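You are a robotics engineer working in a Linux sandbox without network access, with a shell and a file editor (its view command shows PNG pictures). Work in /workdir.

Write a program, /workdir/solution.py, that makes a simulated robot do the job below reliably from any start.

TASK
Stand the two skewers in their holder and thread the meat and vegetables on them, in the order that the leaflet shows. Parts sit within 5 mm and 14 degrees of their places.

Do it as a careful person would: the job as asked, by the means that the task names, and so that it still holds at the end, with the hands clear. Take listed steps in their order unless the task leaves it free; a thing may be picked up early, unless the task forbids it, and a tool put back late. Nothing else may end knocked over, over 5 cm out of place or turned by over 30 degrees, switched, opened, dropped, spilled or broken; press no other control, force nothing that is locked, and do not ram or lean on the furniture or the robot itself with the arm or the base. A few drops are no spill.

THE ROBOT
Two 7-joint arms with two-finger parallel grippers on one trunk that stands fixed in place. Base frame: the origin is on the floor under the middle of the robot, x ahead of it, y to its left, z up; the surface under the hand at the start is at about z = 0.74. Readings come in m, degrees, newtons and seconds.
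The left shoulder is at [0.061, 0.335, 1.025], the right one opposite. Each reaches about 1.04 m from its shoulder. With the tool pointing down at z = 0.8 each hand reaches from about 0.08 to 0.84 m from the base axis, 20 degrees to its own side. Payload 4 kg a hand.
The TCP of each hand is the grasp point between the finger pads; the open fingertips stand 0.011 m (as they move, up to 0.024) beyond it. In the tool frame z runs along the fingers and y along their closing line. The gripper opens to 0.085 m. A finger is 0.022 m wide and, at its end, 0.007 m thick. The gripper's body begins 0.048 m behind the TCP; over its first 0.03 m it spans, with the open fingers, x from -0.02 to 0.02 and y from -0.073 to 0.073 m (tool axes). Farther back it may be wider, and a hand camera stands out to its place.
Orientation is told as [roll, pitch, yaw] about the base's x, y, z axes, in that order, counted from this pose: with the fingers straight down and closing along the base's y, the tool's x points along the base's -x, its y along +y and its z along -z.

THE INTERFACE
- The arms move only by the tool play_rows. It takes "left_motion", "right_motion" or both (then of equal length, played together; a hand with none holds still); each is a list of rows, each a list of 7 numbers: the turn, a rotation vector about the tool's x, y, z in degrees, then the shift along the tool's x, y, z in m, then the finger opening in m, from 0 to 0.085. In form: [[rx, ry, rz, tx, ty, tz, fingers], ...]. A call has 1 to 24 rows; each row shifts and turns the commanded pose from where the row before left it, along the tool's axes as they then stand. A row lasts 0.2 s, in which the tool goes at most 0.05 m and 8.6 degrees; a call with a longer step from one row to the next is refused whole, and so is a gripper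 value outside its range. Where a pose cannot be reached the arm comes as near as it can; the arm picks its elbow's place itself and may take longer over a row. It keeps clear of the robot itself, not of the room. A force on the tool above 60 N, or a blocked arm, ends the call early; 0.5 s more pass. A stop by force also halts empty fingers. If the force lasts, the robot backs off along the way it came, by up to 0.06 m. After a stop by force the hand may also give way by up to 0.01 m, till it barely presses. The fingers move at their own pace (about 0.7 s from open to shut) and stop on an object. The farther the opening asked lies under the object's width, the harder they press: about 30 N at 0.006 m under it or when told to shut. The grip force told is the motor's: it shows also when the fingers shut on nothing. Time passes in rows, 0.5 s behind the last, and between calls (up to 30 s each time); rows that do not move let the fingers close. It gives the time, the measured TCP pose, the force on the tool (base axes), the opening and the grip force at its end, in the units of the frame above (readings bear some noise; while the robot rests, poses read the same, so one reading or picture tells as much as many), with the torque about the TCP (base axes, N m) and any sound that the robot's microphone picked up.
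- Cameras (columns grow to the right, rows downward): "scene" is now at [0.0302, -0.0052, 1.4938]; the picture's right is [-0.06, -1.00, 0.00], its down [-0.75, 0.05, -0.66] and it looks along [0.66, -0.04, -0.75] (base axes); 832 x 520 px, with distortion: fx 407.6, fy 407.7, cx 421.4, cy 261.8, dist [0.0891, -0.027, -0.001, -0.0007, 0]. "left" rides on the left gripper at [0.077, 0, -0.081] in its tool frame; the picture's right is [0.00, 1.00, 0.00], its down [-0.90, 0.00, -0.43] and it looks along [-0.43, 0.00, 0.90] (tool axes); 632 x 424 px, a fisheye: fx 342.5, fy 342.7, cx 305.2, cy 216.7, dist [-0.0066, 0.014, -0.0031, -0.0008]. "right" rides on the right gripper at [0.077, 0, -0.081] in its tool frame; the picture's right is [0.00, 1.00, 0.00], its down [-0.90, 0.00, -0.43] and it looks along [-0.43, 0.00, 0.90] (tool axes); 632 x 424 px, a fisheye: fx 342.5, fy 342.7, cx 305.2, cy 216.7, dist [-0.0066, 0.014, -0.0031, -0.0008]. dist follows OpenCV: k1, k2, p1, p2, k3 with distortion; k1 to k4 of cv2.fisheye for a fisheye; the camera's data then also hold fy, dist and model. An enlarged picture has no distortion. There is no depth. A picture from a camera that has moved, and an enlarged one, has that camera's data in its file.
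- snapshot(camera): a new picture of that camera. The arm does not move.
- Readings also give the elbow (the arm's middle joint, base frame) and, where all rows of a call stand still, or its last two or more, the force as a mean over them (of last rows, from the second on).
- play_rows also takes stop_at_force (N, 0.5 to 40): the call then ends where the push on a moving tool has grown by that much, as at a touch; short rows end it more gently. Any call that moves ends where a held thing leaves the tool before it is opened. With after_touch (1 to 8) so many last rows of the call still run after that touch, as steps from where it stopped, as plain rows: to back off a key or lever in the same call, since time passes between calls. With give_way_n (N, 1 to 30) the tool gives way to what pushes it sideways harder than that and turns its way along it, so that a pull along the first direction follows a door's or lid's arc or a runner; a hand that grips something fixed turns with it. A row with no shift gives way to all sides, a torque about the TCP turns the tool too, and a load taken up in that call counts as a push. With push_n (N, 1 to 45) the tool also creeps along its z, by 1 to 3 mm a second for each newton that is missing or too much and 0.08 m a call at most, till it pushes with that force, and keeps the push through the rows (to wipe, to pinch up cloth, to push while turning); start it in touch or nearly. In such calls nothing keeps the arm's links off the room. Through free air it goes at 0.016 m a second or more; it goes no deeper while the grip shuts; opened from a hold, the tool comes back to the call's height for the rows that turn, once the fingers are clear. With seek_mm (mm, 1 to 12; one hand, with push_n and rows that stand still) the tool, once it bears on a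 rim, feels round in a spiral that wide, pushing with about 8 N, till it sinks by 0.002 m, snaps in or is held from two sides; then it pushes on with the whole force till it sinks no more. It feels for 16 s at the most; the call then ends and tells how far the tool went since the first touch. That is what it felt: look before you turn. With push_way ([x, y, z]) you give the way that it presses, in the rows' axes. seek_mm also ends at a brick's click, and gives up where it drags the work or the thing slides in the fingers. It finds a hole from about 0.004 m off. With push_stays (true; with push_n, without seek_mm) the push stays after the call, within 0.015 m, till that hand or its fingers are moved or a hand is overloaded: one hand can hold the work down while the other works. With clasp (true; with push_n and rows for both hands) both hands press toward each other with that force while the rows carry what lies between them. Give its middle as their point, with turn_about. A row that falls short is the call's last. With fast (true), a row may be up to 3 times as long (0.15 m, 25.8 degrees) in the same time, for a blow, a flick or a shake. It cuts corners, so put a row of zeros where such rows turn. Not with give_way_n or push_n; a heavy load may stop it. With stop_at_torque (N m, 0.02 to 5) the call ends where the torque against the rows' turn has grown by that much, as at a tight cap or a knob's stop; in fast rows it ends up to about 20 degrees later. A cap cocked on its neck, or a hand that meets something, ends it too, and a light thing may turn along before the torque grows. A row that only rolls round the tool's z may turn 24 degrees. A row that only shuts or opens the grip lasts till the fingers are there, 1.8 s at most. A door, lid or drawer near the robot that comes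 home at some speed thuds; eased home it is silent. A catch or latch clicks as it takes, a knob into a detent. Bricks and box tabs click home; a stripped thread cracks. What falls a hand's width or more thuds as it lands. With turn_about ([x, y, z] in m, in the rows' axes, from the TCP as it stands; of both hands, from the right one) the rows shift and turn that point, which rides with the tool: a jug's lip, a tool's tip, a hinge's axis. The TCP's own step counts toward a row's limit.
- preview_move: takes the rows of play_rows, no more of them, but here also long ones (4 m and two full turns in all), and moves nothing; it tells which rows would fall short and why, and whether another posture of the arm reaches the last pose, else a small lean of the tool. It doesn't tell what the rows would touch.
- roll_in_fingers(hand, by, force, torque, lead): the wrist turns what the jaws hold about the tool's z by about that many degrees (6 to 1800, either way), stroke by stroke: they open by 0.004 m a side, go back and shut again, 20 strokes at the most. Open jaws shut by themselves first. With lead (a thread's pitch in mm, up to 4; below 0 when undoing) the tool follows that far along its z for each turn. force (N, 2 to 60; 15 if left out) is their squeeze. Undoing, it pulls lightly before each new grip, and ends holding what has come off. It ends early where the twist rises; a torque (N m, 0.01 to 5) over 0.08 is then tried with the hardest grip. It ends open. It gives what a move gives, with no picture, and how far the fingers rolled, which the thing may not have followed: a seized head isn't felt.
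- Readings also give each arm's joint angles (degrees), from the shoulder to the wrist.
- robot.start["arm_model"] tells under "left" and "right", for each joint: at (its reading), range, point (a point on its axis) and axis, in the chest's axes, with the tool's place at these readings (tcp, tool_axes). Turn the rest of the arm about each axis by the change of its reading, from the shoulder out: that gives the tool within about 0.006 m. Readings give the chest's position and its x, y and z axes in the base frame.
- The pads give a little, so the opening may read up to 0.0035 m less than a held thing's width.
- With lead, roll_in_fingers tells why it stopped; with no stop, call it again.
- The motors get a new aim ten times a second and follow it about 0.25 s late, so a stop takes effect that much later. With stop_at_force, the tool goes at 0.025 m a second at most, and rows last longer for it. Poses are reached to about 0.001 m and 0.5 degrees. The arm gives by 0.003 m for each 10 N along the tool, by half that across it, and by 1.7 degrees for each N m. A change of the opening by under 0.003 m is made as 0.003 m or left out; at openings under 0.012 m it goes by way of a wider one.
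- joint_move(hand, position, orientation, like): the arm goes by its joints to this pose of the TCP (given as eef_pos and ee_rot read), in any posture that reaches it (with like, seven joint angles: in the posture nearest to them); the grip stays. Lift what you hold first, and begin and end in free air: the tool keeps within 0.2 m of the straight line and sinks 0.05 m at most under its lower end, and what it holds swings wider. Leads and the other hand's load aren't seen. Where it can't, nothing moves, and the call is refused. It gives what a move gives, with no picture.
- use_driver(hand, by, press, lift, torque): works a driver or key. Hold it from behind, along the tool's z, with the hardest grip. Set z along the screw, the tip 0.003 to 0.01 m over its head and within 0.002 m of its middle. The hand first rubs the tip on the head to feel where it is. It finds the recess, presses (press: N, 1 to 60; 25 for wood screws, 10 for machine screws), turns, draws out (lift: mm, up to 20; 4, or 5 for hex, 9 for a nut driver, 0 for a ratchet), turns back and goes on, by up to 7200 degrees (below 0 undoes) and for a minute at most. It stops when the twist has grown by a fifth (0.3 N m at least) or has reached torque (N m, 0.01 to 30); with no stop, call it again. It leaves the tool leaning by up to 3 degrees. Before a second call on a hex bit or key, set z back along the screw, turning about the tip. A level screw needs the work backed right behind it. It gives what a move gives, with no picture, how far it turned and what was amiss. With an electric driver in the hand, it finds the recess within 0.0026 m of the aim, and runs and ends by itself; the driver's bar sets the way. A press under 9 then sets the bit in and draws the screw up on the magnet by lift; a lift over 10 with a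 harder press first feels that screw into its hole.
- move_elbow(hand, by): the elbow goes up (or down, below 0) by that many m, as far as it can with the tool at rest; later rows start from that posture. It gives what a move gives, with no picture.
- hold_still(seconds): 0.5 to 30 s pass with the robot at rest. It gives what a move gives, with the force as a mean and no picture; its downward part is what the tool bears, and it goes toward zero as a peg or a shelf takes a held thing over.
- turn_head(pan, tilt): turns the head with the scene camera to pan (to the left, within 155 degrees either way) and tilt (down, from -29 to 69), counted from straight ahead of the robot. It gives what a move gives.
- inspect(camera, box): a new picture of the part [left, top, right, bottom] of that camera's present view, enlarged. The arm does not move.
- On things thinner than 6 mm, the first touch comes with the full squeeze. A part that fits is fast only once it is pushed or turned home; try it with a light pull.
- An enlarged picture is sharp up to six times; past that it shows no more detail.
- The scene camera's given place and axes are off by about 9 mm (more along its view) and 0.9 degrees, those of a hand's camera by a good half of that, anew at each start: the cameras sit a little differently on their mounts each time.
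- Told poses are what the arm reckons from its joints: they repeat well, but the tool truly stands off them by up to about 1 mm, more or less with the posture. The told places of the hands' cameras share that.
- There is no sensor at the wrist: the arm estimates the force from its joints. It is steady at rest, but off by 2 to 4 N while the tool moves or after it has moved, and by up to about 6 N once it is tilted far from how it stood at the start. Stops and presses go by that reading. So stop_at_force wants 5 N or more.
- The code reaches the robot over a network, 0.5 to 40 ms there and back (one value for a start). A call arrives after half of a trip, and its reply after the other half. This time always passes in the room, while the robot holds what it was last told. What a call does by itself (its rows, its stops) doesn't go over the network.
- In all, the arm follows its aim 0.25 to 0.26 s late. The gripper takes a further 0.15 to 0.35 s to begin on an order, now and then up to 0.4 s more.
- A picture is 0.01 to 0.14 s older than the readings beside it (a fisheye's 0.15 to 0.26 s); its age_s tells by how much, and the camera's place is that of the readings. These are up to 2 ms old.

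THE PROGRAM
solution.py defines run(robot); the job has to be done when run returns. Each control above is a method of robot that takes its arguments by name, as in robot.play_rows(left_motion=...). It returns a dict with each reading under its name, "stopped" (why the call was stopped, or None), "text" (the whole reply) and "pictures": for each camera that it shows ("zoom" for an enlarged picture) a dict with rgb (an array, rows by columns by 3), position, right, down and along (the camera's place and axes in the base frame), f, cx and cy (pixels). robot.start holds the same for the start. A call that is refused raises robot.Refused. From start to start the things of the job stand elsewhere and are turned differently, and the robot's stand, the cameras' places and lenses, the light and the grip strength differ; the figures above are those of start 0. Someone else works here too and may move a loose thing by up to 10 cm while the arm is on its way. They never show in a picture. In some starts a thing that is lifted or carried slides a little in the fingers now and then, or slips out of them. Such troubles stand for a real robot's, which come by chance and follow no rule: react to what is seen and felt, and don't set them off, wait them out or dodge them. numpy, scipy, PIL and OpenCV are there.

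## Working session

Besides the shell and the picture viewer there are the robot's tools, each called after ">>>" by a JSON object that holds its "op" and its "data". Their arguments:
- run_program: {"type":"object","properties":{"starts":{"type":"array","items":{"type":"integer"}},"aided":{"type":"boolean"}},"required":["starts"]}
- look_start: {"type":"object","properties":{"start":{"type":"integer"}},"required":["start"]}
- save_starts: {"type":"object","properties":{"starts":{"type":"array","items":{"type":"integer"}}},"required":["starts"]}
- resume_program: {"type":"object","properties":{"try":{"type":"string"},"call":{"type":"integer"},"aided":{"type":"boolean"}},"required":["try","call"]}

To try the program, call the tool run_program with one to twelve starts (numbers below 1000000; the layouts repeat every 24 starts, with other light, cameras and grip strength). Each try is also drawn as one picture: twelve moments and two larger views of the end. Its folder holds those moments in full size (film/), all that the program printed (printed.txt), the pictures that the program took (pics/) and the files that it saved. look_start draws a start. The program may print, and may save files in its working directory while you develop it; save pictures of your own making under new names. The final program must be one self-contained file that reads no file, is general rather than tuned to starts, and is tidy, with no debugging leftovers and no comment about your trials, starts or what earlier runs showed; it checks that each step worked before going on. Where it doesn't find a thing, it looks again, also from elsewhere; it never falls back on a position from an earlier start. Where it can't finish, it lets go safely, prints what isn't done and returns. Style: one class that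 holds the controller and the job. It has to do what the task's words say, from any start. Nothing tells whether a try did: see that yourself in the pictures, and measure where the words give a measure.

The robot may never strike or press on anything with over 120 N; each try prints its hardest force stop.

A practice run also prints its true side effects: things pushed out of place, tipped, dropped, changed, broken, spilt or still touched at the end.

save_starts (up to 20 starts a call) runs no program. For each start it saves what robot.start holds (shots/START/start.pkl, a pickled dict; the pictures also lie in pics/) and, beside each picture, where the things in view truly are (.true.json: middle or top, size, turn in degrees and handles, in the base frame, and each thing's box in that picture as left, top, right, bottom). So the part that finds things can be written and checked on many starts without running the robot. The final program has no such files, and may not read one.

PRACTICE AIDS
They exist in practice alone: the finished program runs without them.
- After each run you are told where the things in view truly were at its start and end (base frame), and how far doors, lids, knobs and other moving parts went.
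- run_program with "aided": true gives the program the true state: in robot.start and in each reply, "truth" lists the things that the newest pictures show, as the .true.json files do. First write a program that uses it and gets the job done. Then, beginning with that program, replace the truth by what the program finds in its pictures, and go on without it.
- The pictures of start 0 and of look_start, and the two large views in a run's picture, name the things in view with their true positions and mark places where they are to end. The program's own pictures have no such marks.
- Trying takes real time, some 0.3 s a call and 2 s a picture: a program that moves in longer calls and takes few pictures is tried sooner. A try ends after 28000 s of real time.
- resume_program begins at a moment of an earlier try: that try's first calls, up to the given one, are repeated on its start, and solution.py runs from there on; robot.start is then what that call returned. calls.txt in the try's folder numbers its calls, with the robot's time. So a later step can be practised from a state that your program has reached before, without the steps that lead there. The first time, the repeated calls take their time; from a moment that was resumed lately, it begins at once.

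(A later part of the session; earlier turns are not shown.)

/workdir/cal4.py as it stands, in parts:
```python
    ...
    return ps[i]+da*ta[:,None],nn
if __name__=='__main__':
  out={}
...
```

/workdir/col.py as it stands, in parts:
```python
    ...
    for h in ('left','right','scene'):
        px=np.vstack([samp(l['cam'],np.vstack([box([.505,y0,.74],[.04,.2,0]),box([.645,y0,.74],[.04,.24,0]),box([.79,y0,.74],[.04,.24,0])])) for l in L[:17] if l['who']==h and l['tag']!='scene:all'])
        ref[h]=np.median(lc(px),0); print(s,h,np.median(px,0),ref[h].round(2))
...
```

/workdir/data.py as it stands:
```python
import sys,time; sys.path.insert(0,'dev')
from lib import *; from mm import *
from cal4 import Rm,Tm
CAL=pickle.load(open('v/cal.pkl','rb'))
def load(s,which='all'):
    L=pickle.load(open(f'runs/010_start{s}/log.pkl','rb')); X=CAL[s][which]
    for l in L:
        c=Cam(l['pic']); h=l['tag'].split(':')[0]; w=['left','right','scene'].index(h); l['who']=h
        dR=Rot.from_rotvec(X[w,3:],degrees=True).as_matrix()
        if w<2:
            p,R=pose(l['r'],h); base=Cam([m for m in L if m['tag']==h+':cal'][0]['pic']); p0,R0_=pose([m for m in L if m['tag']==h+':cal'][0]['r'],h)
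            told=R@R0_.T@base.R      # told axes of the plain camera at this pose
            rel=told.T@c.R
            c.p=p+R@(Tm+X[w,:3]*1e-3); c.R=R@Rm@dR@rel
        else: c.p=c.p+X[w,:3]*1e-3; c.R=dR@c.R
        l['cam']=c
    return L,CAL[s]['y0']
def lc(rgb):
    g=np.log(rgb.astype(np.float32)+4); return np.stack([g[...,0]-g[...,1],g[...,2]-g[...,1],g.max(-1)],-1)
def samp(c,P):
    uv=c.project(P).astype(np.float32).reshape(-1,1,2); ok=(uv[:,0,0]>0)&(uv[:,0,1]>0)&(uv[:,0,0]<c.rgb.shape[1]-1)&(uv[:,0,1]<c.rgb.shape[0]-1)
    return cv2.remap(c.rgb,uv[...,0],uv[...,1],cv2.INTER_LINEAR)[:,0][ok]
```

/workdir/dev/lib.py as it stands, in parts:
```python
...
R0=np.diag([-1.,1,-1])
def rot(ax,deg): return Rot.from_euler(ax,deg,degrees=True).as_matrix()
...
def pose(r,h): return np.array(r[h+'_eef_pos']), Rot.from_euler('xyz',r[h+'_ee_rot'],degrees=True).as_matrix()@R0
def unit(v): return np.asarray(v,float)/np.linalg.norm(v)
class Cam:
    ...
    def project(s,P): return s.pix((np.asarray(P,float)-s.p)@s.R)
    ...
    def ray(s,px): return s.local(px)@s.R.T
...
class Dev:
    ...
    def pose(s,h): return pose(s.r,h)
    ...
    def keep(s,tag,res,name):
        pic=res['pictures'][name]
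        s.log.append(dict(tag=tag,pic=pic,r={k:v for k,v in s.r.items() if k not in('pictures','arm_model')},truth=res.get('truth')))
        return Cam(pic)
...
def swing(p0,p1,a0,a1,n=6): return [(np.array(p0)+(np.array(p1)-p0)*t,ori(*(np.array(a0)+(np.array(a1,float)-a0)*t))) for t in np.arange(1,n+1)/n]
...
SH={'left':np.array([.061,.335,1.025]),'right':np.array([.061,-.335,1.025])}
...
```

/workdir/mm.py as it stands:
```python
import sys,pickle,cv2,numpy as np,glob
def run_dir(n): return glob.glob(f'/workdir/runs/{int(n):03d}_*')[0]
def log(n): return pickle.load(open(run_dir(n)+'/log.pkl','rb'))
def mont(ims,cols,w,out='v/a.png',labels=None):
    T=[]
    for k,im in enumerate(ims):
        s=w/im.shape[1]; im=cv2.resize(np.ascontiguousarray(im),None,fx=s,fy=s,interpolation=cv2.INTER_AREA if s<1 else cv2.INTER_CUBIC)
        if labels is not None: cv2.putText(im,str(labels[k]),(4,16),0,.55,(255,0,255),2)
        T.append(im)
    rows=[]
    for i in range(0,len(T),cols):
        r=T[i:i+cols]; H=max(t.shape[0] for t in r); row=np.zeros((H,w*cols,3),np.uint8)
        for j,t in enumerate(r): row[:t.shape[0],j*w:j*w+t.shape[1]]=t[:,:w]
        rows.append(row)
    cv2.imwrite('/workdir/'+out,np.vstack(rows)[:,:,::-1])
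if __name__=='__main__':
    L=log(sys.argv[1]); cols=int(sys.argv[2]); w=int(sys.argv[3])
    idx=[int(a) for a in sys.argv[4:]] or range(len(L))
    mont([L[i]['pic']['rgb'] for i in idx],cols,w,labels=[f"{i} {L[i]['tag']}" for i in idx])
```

View /workdir/v/a.png

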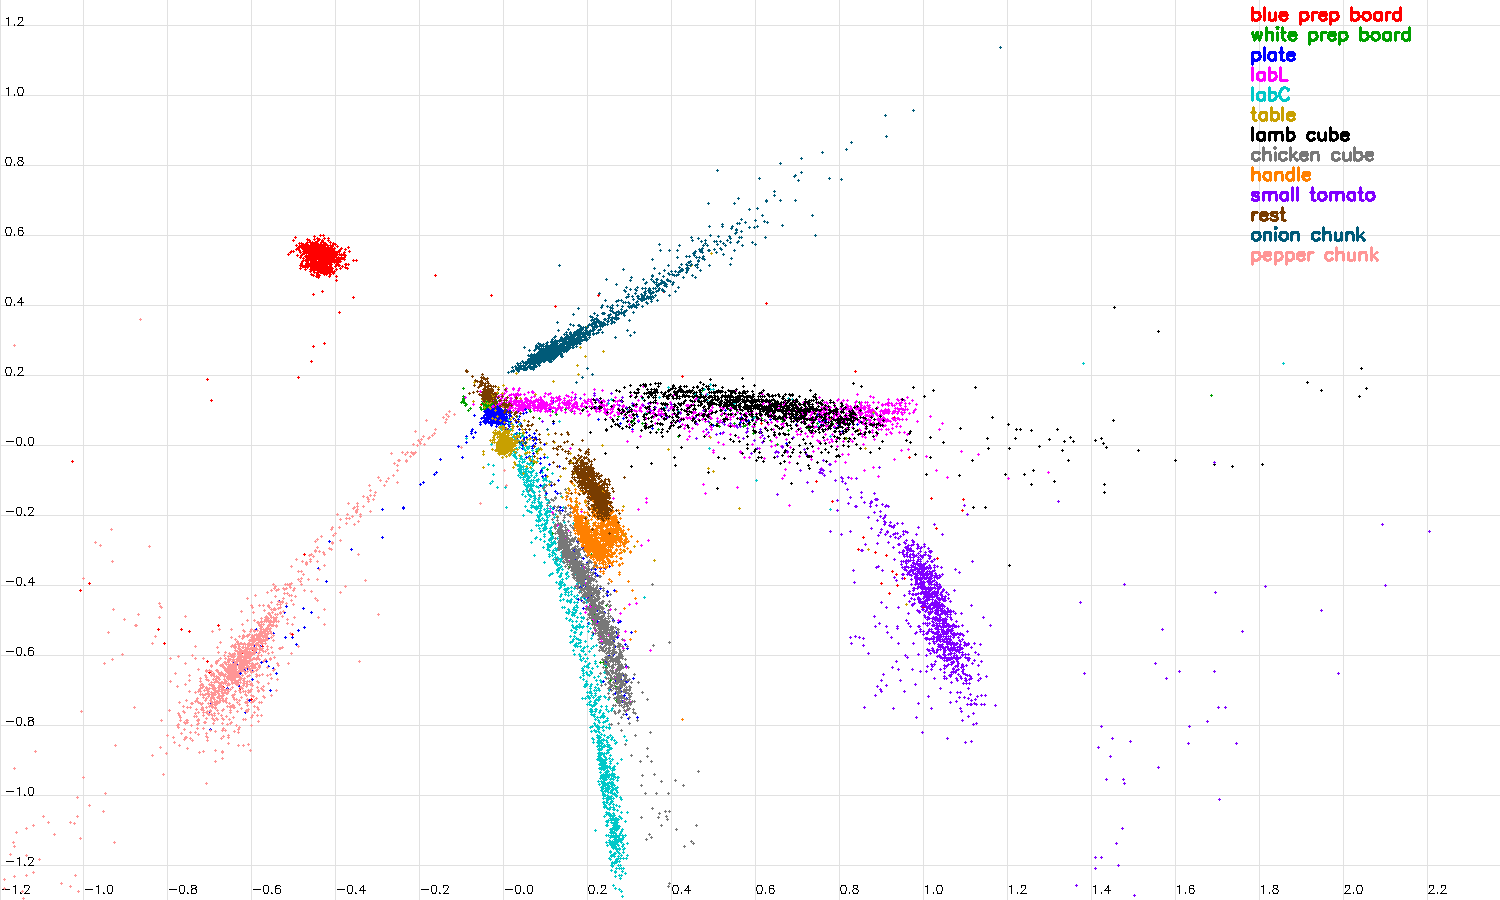

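```bash
cd /workdir && cat > pc1.py <<'EOF'
from data import *
HUES={'plain':(0,0,.02),'table':(-76,.11,.17),'blue':(134,.4,.8),'rest':(-45,.28,.36),'handle':(-56,.40,.55),'chicken':(-66,.42,1.0),
      'yellow':(-76,.8,1.5),'lamb':(-2,.35,1.3),'tomato':(-29,.85,1.5),'pepper':(-129,.35,1.4),'onion':(43,.17,1.2)}
NAMES=list(HUES)
def classify(rgb,white,blur=1.2):
    g=np.log(cv2.GaussianBlur(rgb.astype(np.float32),(0,0),blur)+4)
    z=(g[...,0]-g[...,1]-white[0])+1j*(g[...,2]-g[...,1]-white[1])
    D=[]
    for a,lo,hi in HUES.values():
        w=z*np.complex64(np.exp(-1j*np.radians(a))); D.append(abs(w-w.real.clip(lo,hi)))
    return np.argmin(D,0)
def isin(k,*names): return np.isin(k,[NAMES.index(n) for n in names])
def disc(r): r=max(1,int(round(r))); return cv2.getStructuringElement(cv2.MORPH_ELLIPSE,(2*r+1,2*r+1))
def whites(L,y0):
    rng=np.random.default_rng(0)
    def box(c,s,n=150): return np.array(c)+(rng.random((n,3))-.5)*s
    return {h:np.median(lc(np.vstack([samp(l['cam'],np.vstack([box([.505,y0,.74],[.04,.2,0]),box([.645,y0,.74],[.04,.24,0]),box([.79,y0,.74],[.04,.24,0])])) for l in L[:17] if l['who']==h and l['tag']!='scene:all'])),0)[:2]+[-.03,.12] for h in ('left','right','scene')}
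def kind(t): return [k for k in ('lamb','chicken','pepper','onion','tomato') if k in t['name']][0]
def outlines(c,white,k,centre):
    K=classify(c.rgb,white); mm=c.f[0]/((centre-c.p)@c.R[:,2])/1000; uv=c.project(centre)
    m=isin(K,k,*(['handle'] if k=='chicken' else [])).astype(np.uint8)
    m=cv2.morphologyEx(m,cv2.MORPH_OPEN,disc(.6*mm)); m=cv2.morphologyEx(m,cv2.MORPH_CLOSE,disc(1*mm))
    near=cv2.circle(np.zeros_like(m),tuple(int(a) for a in uv),int(29*mm),1,-1); m&=near
    cs=cv2.findContours(m,cv2.RETR_EXTERNAL,cv2.CHAIN_APPROX_NONE)[0]
    body=max(cs,key=cv2.contourArea); hull=cv2.convexHull(body)
    inside=cv2.erode(cv2.fillConvexPoly(np.zeros_like(m),hull,1),disc(.7*mm))
    V=cv2.GaussianBlur(c.rgb.max(2),(0,0),.8); ratio=V/(cv2.medianBlur(V,int(5*mm)*2+1)+1.)
    d=(((ratio<.66)|(isin(K,'table','plain','blue')&(ratio<.95)))&(inside>0)).astype(np.uint8)
    d=cv2.morphologyEx(d,cv2.MORPH_OPEN,disc(.25*mm))
    best=None;bs=0
    for s in cv2.findContours(d,cv2.RETR_EXTERNAL,cv2.CHAIN_APPROX_NONE)[0]:
        a=cv2.contourArea(s)/mm**2; (_,_),wh,_=cv2.minAreaRect(s)
        if not(4<a<40) or max(wh)/mm>9.5: continue
        sol=a*mm**2/cv2.contourArea(cv2.convexHull(s))
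        dk=np.percentile(ratio[cv2.drawContours(np.zeros_like(m),[s],0,1,-1)>0],25)
        sc=min(a,15)*sol**3*(.66-dk)
        if sc>bs: bs,best=sc,s
    return body[:,0],(None if bs<.6 else best[:,0]),bs
if __name__=='__main__':
    ims=[];lab=[];OUT=[]
    for s in CAL:
        L,y0=load(s); W=whites(L,y0)
        for i,l in enumerate(L):
            if 'thing' not in l: continue
            t=l['thing']; c=l['cam']; k=kind(t)
            b,sl,bs=outlines(c,W[l['who']],k,np.array(t['centre']))
            im=c.rgb.copy(); cv2.polylines(im,[cv2.convexHull(b)],True,(0,255,255),2)
            if sl is not None: cv2.polylines(im,[sl],True,(0,255,0),2)
            u,v=c.project(t['centre']).astype(int); im=cv2.getRectSubPix(im,(380,380),(int(u),int(v)))
            ims.append(im); lab.append(f'{s}.{i} {bs:.1f}'); c.rgb=None
            OUT.append(dict(s=s,i=i,k=k,t=t,c=c,body=b,slot=sl,who=l['who']))
    pickle.dump(OUT,open('v/outl.pkl','wb'))
    mont(ims,15,128,labels=lab)
EOF
python3 pc1.py
```

```text
(no output)
```

View /workdir/v/a.png

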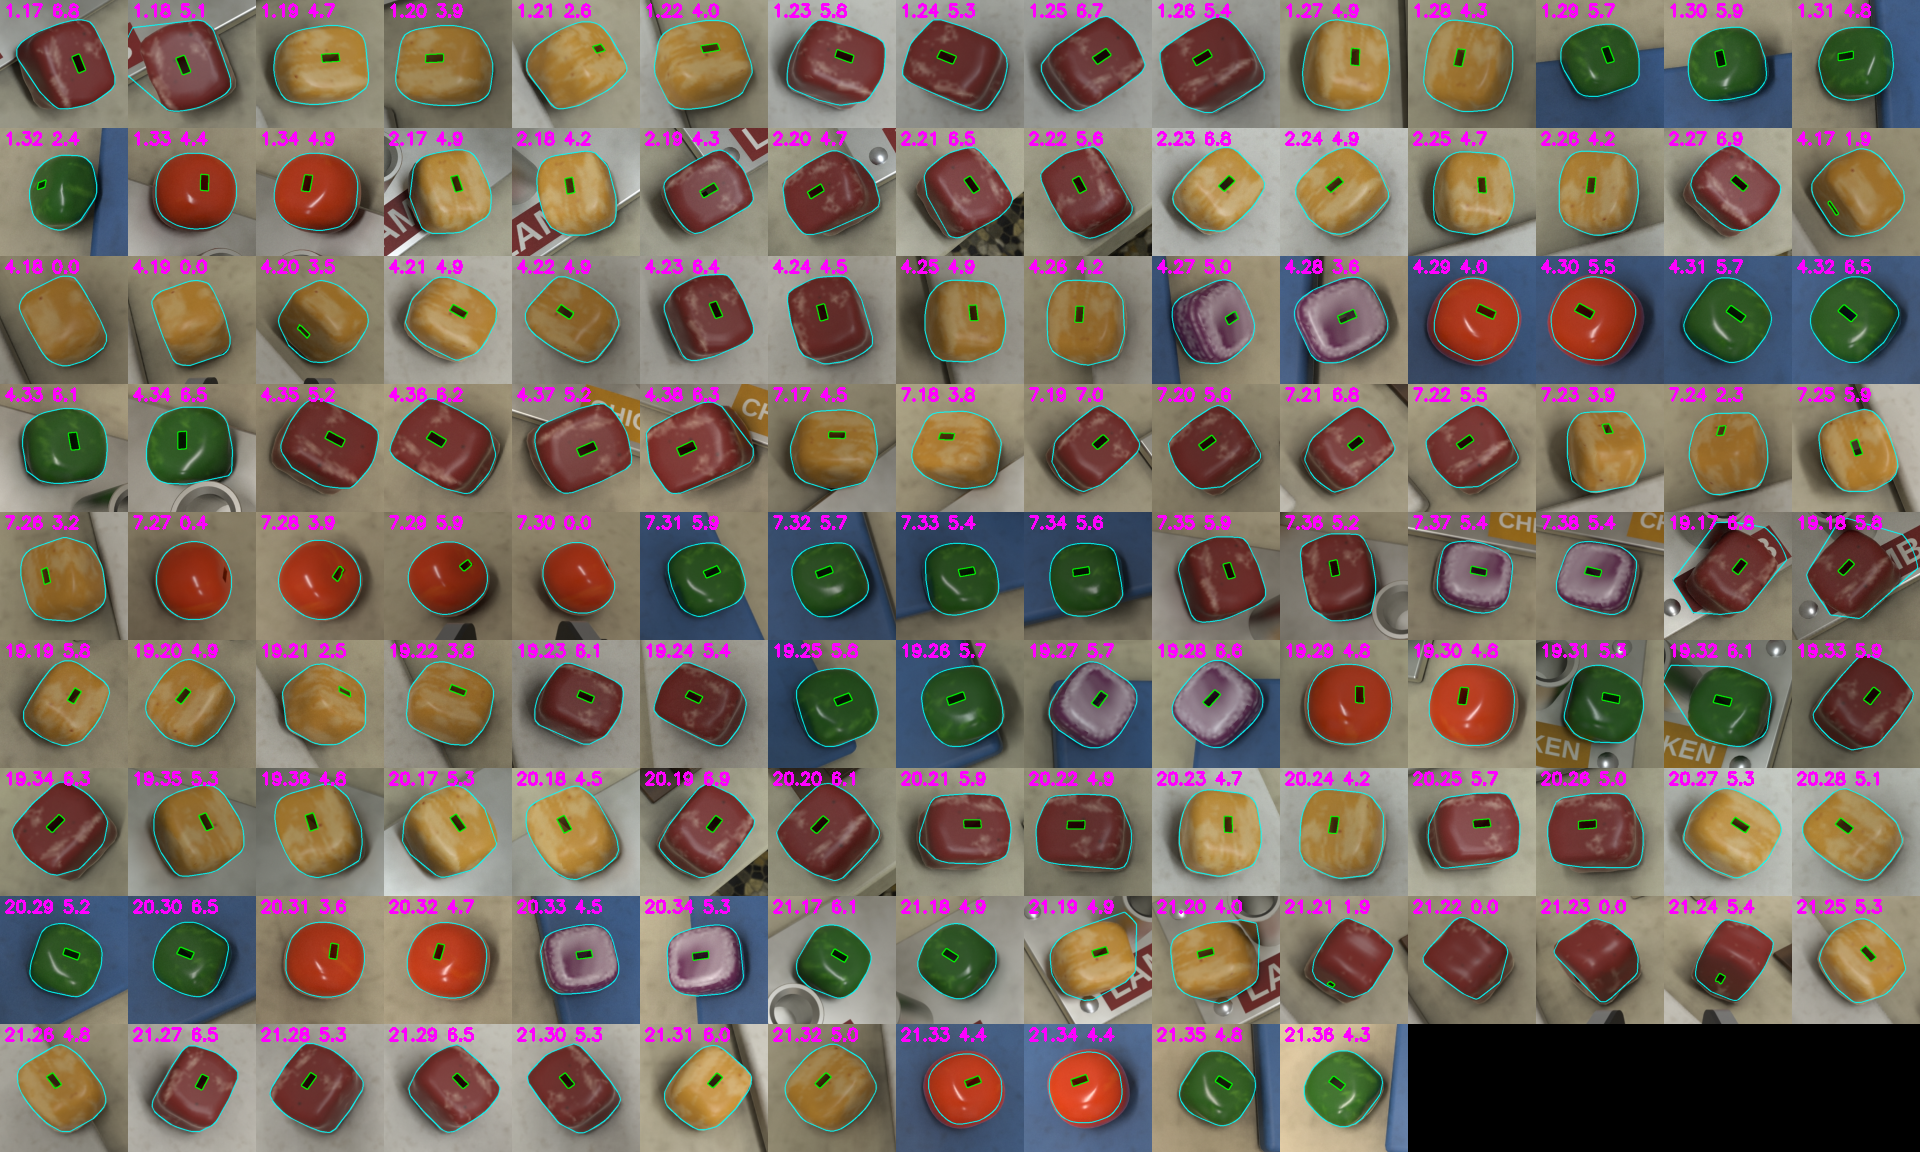

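```bash
cd /workdir && sed -i "s/m=isin(K,k,\*(\['handle'\] if k=='chicken' else \[\]))/m=isin(K,k,{'chicken':'handle','lamb':'rest','tomato':'lamb'}.get(k,k))/" pc1.py && python3 pc1.py && cat > pc2.py <<'EOF'
from data import *
O=pickle.load(open('v/outl.pkl','rb'))
def planes(c,pts,n=32,grow=.5):
    a=np.arange(n)*2*np.pi/n; d=np.c_[np.cos(a),np.sin(a)]
    q=(pts-c.c)/c.f; h=(q@d.T).max(0)+grow/c.f[0]
    N=np.c_[d,-h]; return (N/np.linalg.norm(N,axis=1)[:,None])@c.R.T
if __name__=='__main__':
  G={}
  for o in O: G.setdefault((o['s'],tuple(o['t']['centre'])),[]).append(o)
  rows=[]
  for (s,_),g in G.items():
    t=g[0]['t']
    if t['tilt']!=0 or len(g)<2: continue
    N=np.vstack([planes(o['c'],o['slot']) for o in g]); P=np.repeat([o['c'].p for o in g],32,0)
    def f(x):
        R=rot('z',x[3]); n=N@R
        return ((N*(x[:3]/1e3-P)).sum(1)*1e3+x[4]*abs(n[:,0])+x[5]*abs(n[:,1]))
    r=least_squares(f,np.r_[np.array(t['centre'])*1e3+[0,0,10],t['yaw'],3.6,1.8],loss='soft_l1',f_scale=.1)
    e=r.x[:3]-np.array(t['centre'])*1e3
    rows.append((s,g[0]['who'],g[0]['k'],e,r.x[3]-t['yaw'],r.x[4:],np.std(r.fun),t))
  for k in ('lamb','chicken','pepper','onion','tomato'):
    R=[r for r in rows if r[2]==k]; E=np.array([r[3] for r in R]); loc=np.array([rot('z',-r[7]['yaw'])@r[3] for r in R])
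    print(k,len(R),'mean',E.mean(0),'sd',E.std(0),'local',loc.mean(0),'yaw',np.mean([r[4] for r in R]).round(1),np.std([r[4] for r in R]).round(1),'half',np.mean([r[5] for r in R],0),np.mean([r[6] for r in R]).round(2))
  top={k:np.mean([r[3][2] for r in rows if r[2]==k]) for k in ('lamb','chicken','pepper','onion','tomato')}
  for s in CAL:
    for h in ('left','right'):
        E=np.array([r[3]-[0,0,top[r[2]]] for r in rows if r[0]==s and r[1]==h])
        if len(E): print(s,h,len(E),E.mean(0),E.std(0))
EOF
python3 pc2.py
```

```text
lamb 16 mean [-0.92 -0.02 14.59] sd [0.63 0.55 0.76] local [-0.07  0.06 14.59] yaw -0.1 0.5 half [3.44 1.67] 0.17
chicken 15 mean [-0.7  -0.12 14.03] sd [0.62 0.44 1.28] local [-0.11  0.22 14.03] yaw -0.1 0.6 half [3.42 1.64] 0.14
pepper 10 mean [-0.38  0.01 10.24] sd [0.54 0.67 0.92] local [ 0.09  0.01 10.24] yaw -0.0 0.7 half [3.46 1.66] 0.17
onion 3 mean [-0.46 -0.73  9.11] sd [0.3  0.63 0.47] local [-0.21 -0.64  9.11] yaw -0.2 0.2 half [3.46 1.63] 0.15
tomato 4 mean [-0.61 -0.54 15.52] sd [0.14 0.72 0.63] local [-0.14 -0.25 15.52] yaw -0.3 0.4 half [3.42 1.65] 0.13
1 left 4 [-1.24  0.33  0.23] [0.21 0.29 0.55]
1 right 2 [-0.27 -0.24  0.28] [0.57 0.12 0.3 ]
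2 left 4 [-0.34 -0.14 -1.53] [0.31 0.24 1.18]
4 left 3 [-0.35 -0.32  0.41] [0.45 0.41 0.31]
4 right 4 [-0.02  0.18  0.09] [0.35 0.33 0.62]
7 left 2 [-1.88  0.17 -0.84] [0.13 0.1  0.75]
7 right 4 [-1.    0.24 -0.13] [0.37 0.55 0.63]
19 left 3 [-0.4   0.05  0.4 ] [0.11 0.16 0.6 ]
19 right 6 [-0.42 -1.19 -0.4 ] [0.47 0.23 0.5 ]
20 left 6 [-0.81  0.34 -0.34] [0.42 0.32 0.43]
20 right 2 [-0.03 -0.62 -0.37] [0.04 0.38 0.25]
21 left 6 [-1.27 -0.06  1.44] [0.35 0.57 0.61]
21 right 2 [-0.44 -0.64  0.26] [0.12 0.39 0.51]
```

```bash
cd /workdir && cat > pc3.py <<'EOF'
from pc2 import *
SZ=dict(lamb=(35,30,28),chicken=(38,31,27),pepper=(30,32,20),onion=(33,31,18),tomato=(35,35,29))
def sup(n,h,q,r): 
    a=abs(n*h)+1e-9; return ((a[:,0]**q+a[:,1]**q)**(r/q)+a[:,2]**r)**(1/r)
G={}
for o in O: G.setdefault((o['s'],tuple(o['t']['centre'])),[]).append(o)
PAR={}
for k in SZ:
    A=[];B=[]
    for (s,_),g in G.items():
        t=g[0]['t']
        if t['tilt']!=0 or len(g)<2 or g[0]['k']!=k: continue
        N=np.vstack([planes(o['c'],o['slot']) for o in g]); P=np.repeat([o['c'].p for o in g],32,0)
        def f(x):
            n=N@rot('z',x[3]); return ((N*(x[:3]/1e3-P)).sum(1)*1e3+3.45*abs(n[:,0])+1.66*abs(n[:,1]))
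        x=least_squares(f,np.r_[np.array(t['centre'])*1e3+[0,0,10],t['yaw']],loss='soft_l1',f_scale=.1).x
        c=x[:3]-[0,0,SZ[k][2]/2]; N=np.vstack([planes(o['c'],o['body']) for o in g])
        A.append(N@rot('z',x[3])); B.append((N*(P*1e3-c)).sum(1))
    A=np.vstack(A);B=np.concatenate(B)
    r=least_squares(lambda x:sup(A,np.r_[x[:2],SZ[k][2]/2],*x[2:])-B,[17,15,1.3,1.3],loss='cauchy',f_scale=.5); PAR[k]=r.x
    r2=least_squares(lambda x:sup(A,np.array(SZ[k])/2,x[0],x[0])-B,[1.3],loss='cauchy',f_scale=.5)
    print(k,r.x,np.median(abs(r.fun)),r2.x,np.median(abs(r2.fun)))
    # half widths seen near the horizontal axes
    for ax in (0,1):
        m=abs(A[:,ax])>.985; print('   axis',ax,m.sum(),np.median(B[m]) if m.any() else 0)
EOF
python3 pc3.py
```

```text
lamb [16.94 14.7   1.31  1.17] 0.2763324493848316 [1.29] 0.3485598651779842
   axis 0 33 18.087906592097557
   axis 1 32 15.670228031073577
chicken [17.41 15.17  1.43  1.27] 0.26261896922836137 [1.49] 0.5256726259874789
   axis 0 25 18.65435114953924
   axis 1 20 15.694334513466153
pepper [15.55 16.13  1.56  1.55] 0.28377950319518064 [1.5] 0.3105741140130114
   axis 0 12 14.947769326749203
   axis 1 16 16.239008042351735
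onion [16.24 15.13  1.42  1.34] 0.24590616443041924 [1.44] 0.25971969832499653
   axis 0 4 16.826081247098976
   axis 1 4 15.478330471053518
tomato [16.9  17.13  1.73  1.62] 0.2034599733349456 [1.79] 0.26305446405206645
   axis 0 5 16.937996702623654
   axis 1 4 17.36727740653918
```

```bash
cd /workdir && cat > pc4.py <<'EOF'
from pc2 import *
SH_=dict(lamb=([17,14.8,14],1.26),chicken=([17.5,15.2,13.5],1.37),pepper=([15.4,16.1,10],1.55),onion=([16.3,15.2,9],1.4),tomato=([17,17,14.5],1.7))
def meet(ps,ds):
    A=[np.eye(3)-np.outer(d,d) for d in ds]; return np.linalg.solve(sum(A),sum(a@p for a,p in zip(A,ps)))
def fit(g):
    half,q=SH_[g[0]['k']]; half=np.array(half)/1e3
    c0=meet([o['c'].p for o in g],[o['c'].ray(cv2.convexHull(o['body'])[:,0].mean(0)*0+(o['body'].min(0)+o['body'].max(0))/2) for o in g])
    N=np.vstack([planes(o['c'],o['body']) for o in g]); P=np.repeat([o['c'].p for o in g],32,0)
    S=[o for o in g if o['slot'] is not None]
    o=max(S,key=lambda o:cv2.contourArea(o['slot'])); d=o['c'].ray(o['slot'].mean(0)); t=(c0-o['c'].p)@d; miss=o['c'].p+t*d-c0
    axis=unit(miss-d*np.sqrt(max(half[2]**2-miss@miss,(.2*half[2])**2)))
    Ns=np.vstack([planes(o['c'],o['slot'],16) for o in S]); Ps=np.repeat([o['c'].p for o in S],16,0)
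    base=Rot.align_vectors([axis],[[0,0,1]])[0].as_matrix()
    def f(x,R0):
        c=c0+x[:3]/1e3; R=R0@Rot.from_rotvec(x[3:]).as_matrix()
        body=((N*(c-P)).sum(1)+(abs(N@R*half)**q).sum(1)**(1/q))/.0006
        top=c+R[:,2]*half[2]*np.sign((Ps-c)@R[:,2])[:,None]
        slot=((Ns*(top-Ps)).sum(1)+abs(Ns@R[:,:2])@[.00345,.00166])/.0002
        return np.r_[body,slot]
    best=min(((least_squares(f,np.zeros(6),args=(R0,),loss='cauchy',x_scale=[1,1,1,.05,.05,.05],max_nfev=40),R0) for R0 in [base@rot('z',a) for a in (0,45,90,135)]),key=lambda r:r[0].cost)
    x=best[0].x; return c0+x[:3]/1e3,best[1]@Rot.from_rotvec(x[3:]).as_matrix(),best[0].cost/len(best[0].fun)
G={}
for o in O: G.setdefault((o['s'],tuple(o['t']['centre'])),[]).append(o)
F={}
for (s,_),g in G.items():
    t=g[0]['t']
    if len(g)<2: continue
    t0=time.time(); c,R,cost=fit(g); tilt=np.degrees(np.arccos(abs(R[2,2])))
    if t['tilt']==0 and tilt<5 and cost<.3: F.setdefault(g[0]['k'],[]).append(np.r_[tilt,cost,(c-t['centre'])*1e3])
    else: print(s,g[0]['i'],g[0]['k'],t['tilt'],round(tilt,1),(c-t['centre'])*1e3,'yaw',t['yaw'],np.degrees(np.arctan2(R[1,0],R[0,0])).round(),round(cost,2),round(time.time()-t0,2))
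for k,v in F.items(): print(k,len(v),np.mean(v,0),np.max(np.abs(v),0))
EOF
python3 pc4.py
```

```text
1 17 lamb 14 14.8 [-0.44  0.96 -0.16] yaw -9.0 -10.0 0.44 0.04
1 21 chicken 33 31.6 [-0.42  0.21  0.02] yaw 91.0 92.0 0.23 0.03
1 29 pepper 0 4.7 [ 0.33  0.15 -0.02] yaw -165.0 14.0 0.51 0.03
1 31 pepper 42 41.4 [0.24 0.39 0.43] yaw -84.0 93.0 0.2 0.04
2 17 chicken 0 1.5 [-0.09 -0.46 -2.45] yaw 157.0 157.0 0.32 0.04
2 19 lamb 14 14.4 [-1.07  0.38  0.09] yaw -92.0 88.0 0.14 0.03
4 17 chicken 97 80.1 [-0.87  0.48  0.05] yaw 11.0 12.0 0.43 0.03
4 23 lamb 0 2.6 [ 0.16 -0.43  0.71] yaw 10.0 10.0 0.38 0.04
4 27 onion 27 28.4 [ 0.15  0.74 -0.57] yaw 106.0 106.0 0.16 0.03
4 37 lamb 16 15.3 [-0.47  0.22  1.06] yaw -49.0 132.0 0.11 0.05
7 17 chicken 14 12.7 [-0.95  0.7   0.98] yaw -131.0 47.0 0.22 0.03
7 23 chicken 32 29.0 [-1.79 -0.79  0.21] yaw -8.0 175.0 0.35 0.05
7 25 chicken 21 20.3 [-1.86 -0.09 -0.47] yaw 5.0 5.0 0.15 0.04
7 27 tomato 134 46.0 [-1.68 -0.03 -0.01] yaw -42.0 136.0 0.28 0.03
7 35 lamb 0 1.0 [-1.63 -0.48  1.34] yaw 24.0 24.0 0.38 0.03
19 17 lamb 0 1.7 [-0.47 -0.48  1.85] yaw 111.0 109.0 1.08 0.05
19 21 chicken 32 30.8 [-1.   -1.32  0.53] yaw 53.0 53.0 0.31 0.03
19 31 pepper 0 2.8 [-0.54 -1.29 -0.1 ] yaw 89.0 89.0 0.56 0.03
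20 19 lamb 0 0.8 [-0.34  0.5  -0.29] yaw 104.0 103.0 0.49 0.03
20 31 tomato 180 0.8 [-0.52 -0.98  1.17] yaw 167.0 168.0 0.1 0.03
21 19 chicken 0 0.7 [-1.4  -0.21  2.5 ] yaw 78.0 80.0 0.54 0.03
21 21 lamb 92 87.0 [-1.54  0.27  1.37] yaw -120.0 97.0 0.45 0.03
chicken 13 [ 1.22  0.16 -0.51 -0.08  0.78] [2.13 0.24 1.54 0.77 2.81]
lamb 12 [ 0.76  0.16 -0.9  -0.07  0.65] [1.84 0.26 1.85 1.45 1.74]
tomato 4 [ 0.73  0.16 -0.59 -0.48  1.2 ] [0.87 0.25 1.04 1.35 1.74]
pepper 8 [ 0.92  0.14 -0.46  0.22  0.36] [2.01 0.18 1.22 0.92 2.24]
onion 3 [ 1.06  0.16 -0.34 -0.79  0.22] [1.28 0.23 0.72 1.37 0.63]
```

```bash
cd /workdir && cat > sw.py <<'EOF'
from data import *
def swivel(h,p,R,e):
    S=SH[h]; W=p-.3095*R[:,2]; u=unit(W-S); up=unit(np.array([0,0,1.])-u*u[2]); side=np.cross(up,u)*(1 if h=='left' else -1)
    return np.degrees(np.arctan2((e-S)@side,(e-S)@up)),np.linalg.norm(W-S),np.degrees(np.arctan2(u[1],u[0]))*(1 if h=='left' else -1)
for s in (2,7,20):
    L=pickle.load(open(f'runs/010_start{s}/log.pkl','rb'))
    for h in ('left','right'):
        print(s,h,' '.join('%d/%.2f/%d'%swivel(h,*pose(l['r'],h),np.array(l['r'][h+'_elbow'])) for l in L if l['tag'].startswith(h)))
print([ (round(swivel(h,*pose(d,h),np.array(d[h+'_elbow']))[0])) for s in range(24) for d in [pickle.load(open(f'shots/{s}/start.pkl','rb'))] for h in ('left','right')])
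EOF
python3 sw.py; grep -i -E 'blocked|leant' runs/010_start*/out.txt | cut -c1-520; python3 - <<'EOF'
import pickle
L=pickle.load(open('/workdir/runs/010_start4/log.pkl','rb'))
print(L[17]['r'].keys()); print(L[17]['r']['text']); print({k:v for k,v in L[17]['pic'].items() if k!='rgb'}); print({k:v for k,v in L[5]['pic'].items() if k!='rgb'})
print({k:v for k,v in L[12]['pic'].items() if k!='rgb'}); print({k:v for k,v in L[13]['pic'].items() if k!='rgb'})
EOF
grep -h -i -E 'left the|slip|leav' runs/00[5-9]*/printed.txt | cut -c1-400 | head
```

```text
2 left 18/0.60/-39 12/0.65/-37 5/0.56/-32 -16/0.64/-43 -48/0.56/-56 -46/0.65/-48 5/0.52/-28 -4/0.52/-42 14/0.47/-22 6/0.47/-37 23/0.31/-26 21/0.31/-48 18/0.36/-15 15/0.36/-35 1/0.55/-9 -8/0.55/-22 21/0.24/-5
2 right 51/0.49/-8 43/0.53/-9 38/0.47/1 12/0.50/-15 -51/0.35/-28 -17/0.47/-22
7 left 26/0.64/-42 20/0.68/-41 12/0.58/-37 -8/0.68/-47 -41/0.60/-59 -33/0.69/-51 3/0.62/-29 -5/0.62/-40 6/0.56/-23 -4/0.56/-35 8/0.40/-27 0/0.40/-45 7/0.52/-3 -4/0.53/-17 6/0.30/1 2/0.30/-21
7 right 47/0.48/-2 38/0.53/-4 33/0.48/7 8/0.49/-9 -28/0.33/-20 -30/0.46/-16 -8/0.56/16 2/0.56/28 31/0.48/32 31/0.48/12 21/0.33/17 22/0.33/38 24/0.27/11 24/0.27/37 22/0.43/-16 23/0.43/-1 29/0.36/-20 28/0.36/-1
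20 left 12/0.57/-35 5/0.63/-33 1/0.53/-28 -22/0.61/-40 -49/0.52/-53 -53/0.61/-45 -2/0.55/-26 -14/0.55/-38 24/0.31/-26 24/0.31/-48 8/0.51/-15 -1/0.51/-29 17/0.41/-9 12/0.41/-26 22/0.25/-3 23/0.25/-31 18/0.35/5 14/0.35/-14
20 right 51/0.49/-14 43/0.55/-15 36/0.48/-5 12/0.51/-21 -57/0.37/-34 -16/0.49/-28 -5/0.28/2 -3/0.27/28 78/0.52/-6 79/0.52/7 77/0.38/-11 77/0.38/6
[18, 40, 12, 15, 13, 50, 10, 31, 10, 51, 21, 14, 40, 34, 24, 39, 24, 40, 9, 12, 8, 22, 29, 14, 20, 17, 22, 38, 25, 26, 32, 25, 50, 15, 1, -43, 14, 22, 18, 47, 11, 52, 24, 17, 20, 31, 19, 38]
runs/010_start2/out.txt:63.3 l [474.3 206.3 824.6] err [29.8 75.9  2.5] F [3.0, 0.4, 0.5] g 0.0852 0.0 stopped in row 2 (left hand): the arm was blocked (upper arm on something outside); the commanded pose is now the measured one ['the left upper arm leant on something, up to 19 N', 'stops so far: 1', 'stopped in row 2 (left hand): the arm was blocked (upper arm on something outside); the commanded pose is now the measured one']
runs/010_start2/out.txt:64.2 l [471.2 206.5 826.4] err [  51.2 -153.5 -173.6] F [2.5, 0.2, -0.2] g 0.0852 0.0 stopped in row 1 (left hand): the arm was blocked; the commanded pose is now the measured one ['the left upper arm leant on something, up to 25 N', 'stops so far: 2', 'stopped in row 1 (left hand): the arm was blocked; the commanded pose is now the measured one']
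dict_keys(['stopped', 'text', 't', 'left_eef_pos', 'left_ee_rot', 'left_wrist_force', 'left_mean force', 'left_wrist_torque', 'left_grip_width', 'left_grip_force', 'left_joint angles', 'left_elbow', 'right_eef_pos', 'right_ee_rot', 'right_wrist_force', 'right_mean force', 'right_wrist_torque', 'right_grip_width', 'right_grip_force', 'right_joint angles', 'right_elbow', "left joints allow a turn about the tool's z of", 'chest position', 'chest axes', 'head pan, tilt', 'truth'])
t: 42.7
left_eef_pos: [0.7134, 0.16, 0.8226]
left_ee_rot: [0.0, 39.9, 160.0]
left_wrist_force: [-2.7, -3.1, 0.2]
left_mean force: [-2.21, -3.43, 0.09]
left_wrist_torque: [0.46, -0.13, 0.37]
left_grip_width: 0.0851
left_grip_force: 0.0
left_joint angles: [-5.1, 49.6, -27.6, 99.4, -62.9, -13.3, 80.4]
left_elbow: [0.3769, 0.3642, 1.3001]
right_eef_pos: [0.4198, -0.52, 0.9999]
right_ee_rot: [0.0, 10.1, 179.8]
right_wrist_force: [2.0, 0.0, 0.7]
right_mean force: [2.01, -0.04, 0.57]
right_wrist_torque: [-0.02, 0.24, -0.1]
right_grip_width: 0.0851
right_grip_force: 0.0
right_joint angles: [-58.7, 12.9, -32.4, 104.1, 2.7, 56.0, 26.0]
right_elbow: [0.1019, -0.411, 1.4359]
left joints allow a turn about the tool's z of: [350.0, -350.0]
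chest position: [-0.0, 0.0, 1.0249]
chest axes: [[1.0, 0.0, 0.0], [0.0, 1.0, 0.0], [0.0, 0.0, 1.0]]
head pan, tilt: [-8.6, 48.1]
{'position': array([0.721 , 0.1579, 0.9346]), 'right': array([-3.411e-01, -9.400e-01, -7.000e-04]), 'down': array([-0.9105,  0.3304, -0.2489]), 'along': array([ 0.2342, -0.0842, -0.9686]), 'f': 1226.9, 'cx': -136.1, 'cy': 356.9, 'age_s': 0.211}
{'position': array([0.6335, 0.0306, 0.9918]), 'right': array([ 0.6404, -0.7681, -0.0012]), 'down': array([-0.7573, -0.6312, -0.1678]), 'along': array([ 0.1281,  0.1084, -0.9858]), 'f': 342.5, 'cx': 305.2, 'cy': 216.7, 'fy': 342.7, 'dist': array([-0.0066,  0.014 , -0.0031, -0.0008]), 'model': 'fisheye', 'age_s': 0.239}
{'position': array([ 0.0302, -0.013 ,  1.495 ]), 'right': array([-0.1493, -0.9888,  0.    ]), 'down': array([-0.736 ,  0.1112, -0.6678]), 'along': array([ 0.6603, -0.0997, -0.7444]), 'f': 399.2, 'cx': 421.4, 'cy': 261.8, 'fy': 399.4, 'dist': array([ 0.0891, -0.027 , -0.001 , -0.0007,  0.    ]), 'model': 'radial', 'age_s': 0.029}
{'position': array([ 0.0302, -0.013 ,  1.495 ]), 'right': array([-0.1493, -0.9888,  0.    ]), 'down': array([-0.736 ,  0.1112, -0.6678]), 'along': array([ 0.6603, -0.0997, -0.7444]), 'f': 1359.0, 'cx': 1023.9, 'cy': 144.3, 'age_s': 0.036}
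```

```bash
cd /workdir && cat > kin.py <<'EOF'
from data import *
from sw import swivel
M=pickle.load(open('shots/0/start.pkl','rb'))['arm_model']; CH=np.array([0,0,1.0248])
def fk(h,q):
    m=M[h]; R=np.eye(3); t=np.zeros(3); ax=[];pt=[]
    for a,p,d in zip(m['axis'],m['point'],np.radians(np.subtract(q,m['at']))):
        a=R@unit(a); p=R@p+t; ax.append(a); pt.append(p); Q=Rot.from_rotvec(a*d).as_matrix(); R=Q@R; t=Q@(t-p)+p
    p=R@m['tcp']+t; ax=np.array(ax); pt=np.array(pt)
    return p+CH,R@np.array(m['tool_axes']).T,np.vstack([np.cross(ax,p-pt).T,ax.T]),pt[3]+CH
def track(h,q,way,W=np.ones(7),k=0,lam=1e-4):
    q=np.array(q,float)
    for p1,R1 in way:
        for _ in range(2):
            p,R,J,_=fk(h,q); e=np.r_[p1-p,Rot.from_matrix(R1@R.T).as_rotvec()]
            Jw=J/W; Ji=(Jw.T@np.linalg.inv(Jw@Jw.T+lam*np.eye(6)))/W[:,None]
            q+=np.degrees(Ji@e)
        q+=k*(np.eye(7)-Ji@J)@(-(q-[0,0,0,73,0,0,0]))
    return q
def ang(h,R):
    y,r,t=Rot.from_matrix(R@R0.T).as_euler('ZXY',degrees=True)
    return np.array([(y+40)%360-40 if h=='left' else (y-40)%360+40,t])
if __name__=='__main__':
  T=[]
  for s in (1,4,7,19,20,21):
    L=pickle.load(open(f'runs/010_start{s}/log.pkl','rb'))
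    for h in ('left','right'):
        V=[l for l in L if l['tag'].startswith(h)]
        for a,b in zip(V,V[1:]):
            if (a['tag'].endswith('cal'))!=(b['tag'].endswith('cal')): continue
            p0,Ra=pose(a['r'],h); p1,Rb=pose(b['r'],h); n=int(max(np.linalg.norm(p1-p0)/.03,abs(ang(h,Ra)-ang(h,Rb)).max()/5))+1
            T.append((s,h,a['r'][h+'_joint angles'],swing(p0,p1,ang(h,Ra),ang(h,Rb),n),b['r'][h+'_joint angles'],swivel(h,p0,Ra,np.array(a['r'][h+'_elbow']))[0],swivel(h,p1,Rb,np.array(b['r'][h+'_elbow']))[0]))
  for k in (0,.01,.03):
    E=[]
    for s,h,q0,way,q1,s0,s1 in T:
        q=track(h,q0,way,k=k); p,R,_,e=fk(h,q); E.append((swivel(h,p,R,e)[0]-s1,s1-s0))
    E=np.array(E); print(k,np.percentile(abs(E[:,0]),[50,75,90,100]),np.percentile(abs(E[:,1]),[50,75,90,100]))
    if k==0: print([(t[0],t[1][0],round(t[5]),round(t[6]),round(e)) for t,e in zip(T,E[:,0]) if abs(e)>6])
EOF
sed -i 's/^for s in (2,7,20):/for s in (2,7,20) if __name__=="__main__" else ():/; s/^print(\[ (round/if 0: print([ (round/' sw.py; python3 kin.py; grep -B1 '  q' runs/010_start20/out.txt | tail -28 | cut -c1-330
```

```text
0 [ 0.27  0.55  1.26 81.88] [ 7.13 11.92 27.69 81.64]
[(1, 'r', 8, 79, -81), (20, 'r', -4, 78, -82), (21, 'l', 10, 10, 11), (21, 'l', 0, -4, 6), (21, 'r', 7, 23, -19)]
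0.01 [ 0.97  1.87  3.52 81.89] [ 7.13 11.92 27.69 81.64]
0.03 [ 2.8   4.61  8.14 81.91] [ 7.13 11.92 27.69 81.64]
    q [ -8  42 -24 114 -29 -15  45] elbow [0.3368, 0.3749, 1.3379]
56.0 l [612.8  89.8 832.6] err [ 0.  -0.2 -0.5] F [0.5, -2.1, -0.7] g 0.0853 0.0  
    q [ 13  41 -18 114 -46 -21  45] elbow [0.3292, 0.2741, 1.3441]
57.9 l [496.8 259.  822.8] err [0.1 0.4 0.7] F [0.5, -1.5, -1.2] g 0.0853 0.0  
    q [-23  40 -34 143 -14 -38  34] elbow [0.3039, 0.439, 1.3501]
59.5 l [459.6 144.3 822.4] err [-0.5 -0.   0.3] F [-0.7, -2.4, -0.9] g 0.0853 0.1  
    q [  5  40 -36 144 -37 -48  30] elbow [0.3299, 0.315, 1.3471]
61.7 l [603.4 350.8 831.5] err [ 0.6  0.3 -1.6] F [0.3, -2.4, -1.0] g 0.0853 0.1  
    q [-26  40 -28 124 -20 -21  37] elbow [0.295, 0.4539, 1.3509]
63.2 l [593.1 230.5 833.3] err [ 0.1 -0.4  0.2] F [-0.8, -1.8, -0.5] g 0.0853 0.1  
    q [ -3  38 -23 125 -39 -28  36] elbow [0.3169, 0.3471, 1.3568]
66.5 l [ 420.6  360.4 1000.4] err [0.6 0.4 0.4] F [0.0, -1.1, -0.3] g 0.0853 0.0  
    q [ 48   4  58 114  -6  54  13] elbow [0.089, 0.31, 1.4441]
69.3 r [ 524.3 -400.3  831.2] err [ 0.6 -0.3  1.1] F [-2.8, -1.9, 0.9] g 0.0853 0.0  
    q [  5  33  12 139  -2 -31 -10] elbow [0.2889, -0.314, 1.378]
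70.9 r [ 492.1 -515.7  830.1] err [ 0.3 -0.  -0. ] F [-1.6, -1.7, 0.8] g 0.0853 0.1  
    q [-23  33   8 139  24 -33 -12] elbow [0.2689, -0.425, 1.378]
--
79.6 r [ 771.6 -280.6  820.5] err [-0.6 -0.  -1.6] F [-2.2, -1.0, 0.2] g 0.0853 0.1  
    q [-30  81 -81  90 -62 -64 109] elbow [0.414, -0.5451, 1.099]
81.2 r [ 771.1 -401.1  821.6] err [-0.1 -0.5 -0.5] F [-1.7, -0.9, 0.5] g 0.0853 0.0  
    q [-44  81 -82  90 -65 -57 122] elbow [0.3531, -0.6241, 1.0939]
83.1 r [ 632.9 -253.7  828.6] err [ 0.4  0.4 -0.5] F [-2.3, -1.6, 1.6] g 0.0853 0.0  
    q [-34  78 -83 118 -57 -75  90] elbow [0.393, -0.568, 1.122]
84.7 r [ 636.9 -374.1  829.5] err [-0.  -0.1  0.4] F [-1.9, -1.5, 0.7] g 0.0853 0.2  
    q [-52  78 -84 118 -59 -64 105] elbow [0.304, -0.659, 1.1199]
87.1 r [ 419.7 -519.6  999.5] err [-0.3  0.4 -0.5] F [-1.0, -2.8, -1.2] g 0.0853 0.0  
    q [ -81   58 -109  104 -121  -89  150] elbow [0.1, -0.6798, 1.2551]
```

```bash
cd /workdir && python3 - <<'EOF'
from mm import *
for n in (6,7,8):
    try:
        L=log(n); print(n,[(i,l['tag']) for i,l in enumerate(L)])
    except Exception as e: print(n,e)
EOF
ls dev; cat dev/e4.py | head -60
```

```text
6 [(0, 'left:over'), (1, 'left:zoom:open'), (2, 'left:held'), (3, 'left:zoom:held'), (4, 'left:zoom:lifted'), (5, 'scene:zoom:under'), (6, 'left:beside'), (7, 'left:zoom:tip'), (8, 'left:above'), (9, 'scene:zoom:above'), (10, 'left:on'), (11, 'left:down'), (12, 'left:down'), (13, 'left:down'), (14, 'scene:zoom:down'), (15, 'left:left')]
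7 [(0, 'left:1.5,0'), (1, 'left:2,0'), (2, 'left:2.7,0'), (3, 'left:3.5,0'), (4, 'left:-0.5,0'), (5, 'left:-1.2,0'), (6, 'left:-2,0'), (7, 'left:0.7,3'), (8, 'left:0.7,4.5'), (9, 'left:0.7,-2'), (10, 'left:0.7,-3.5'), (11, 'right:under')]
8 [(0, 'left:above')]
e1.py
e2.py
e3.py
e4.py
e5.py
e6.py
lib.py
def main(d,robot):
    h='left'; d.g[h]=.026
    p0,R=d.cmd[h]; print(p0)
    for dx,dy in [(1.5,0),(2,0),(2.7,0),(3.5,0),(-.5,0),(-1.2,0),(-2,0),(.7,3),(.7,4.5),(.7,-2),(.7,-3.5)]:
        print('offset',dx,dy)
        q=p0+np.array([dx,dy,0])*1e-3
        d.go(h,q,R,still=1); d.go(h,q+[0,0,-.013],R,step=.002,stop_at_force=5,still=0)
        d.snap(h,f'{dx},{dy}'); tru(d,'chick',[.72,-.04]); tru(d,'beech',[.72,-.04])
        d.go(h,q,R,still=0)
    d.by(h,[0,0,.05]); d.go(h,[.55,-.1,1.1])
    print(robot.preview_move(left_motion=[[0,0,0,.7,0,0,.026]])['text'])
    jmove(d,'right',[.55,-.2,1.02],ori(90,-105)); wait(d)
    d.snap('right','under'); d.zoomat('right',[.55,-.11,1.08],50,'under')
```

```bash
cd /workdir && python3 mm.py 6 4 480 2 3 6 7 8 10 13 14
```

```text
(no output)
```

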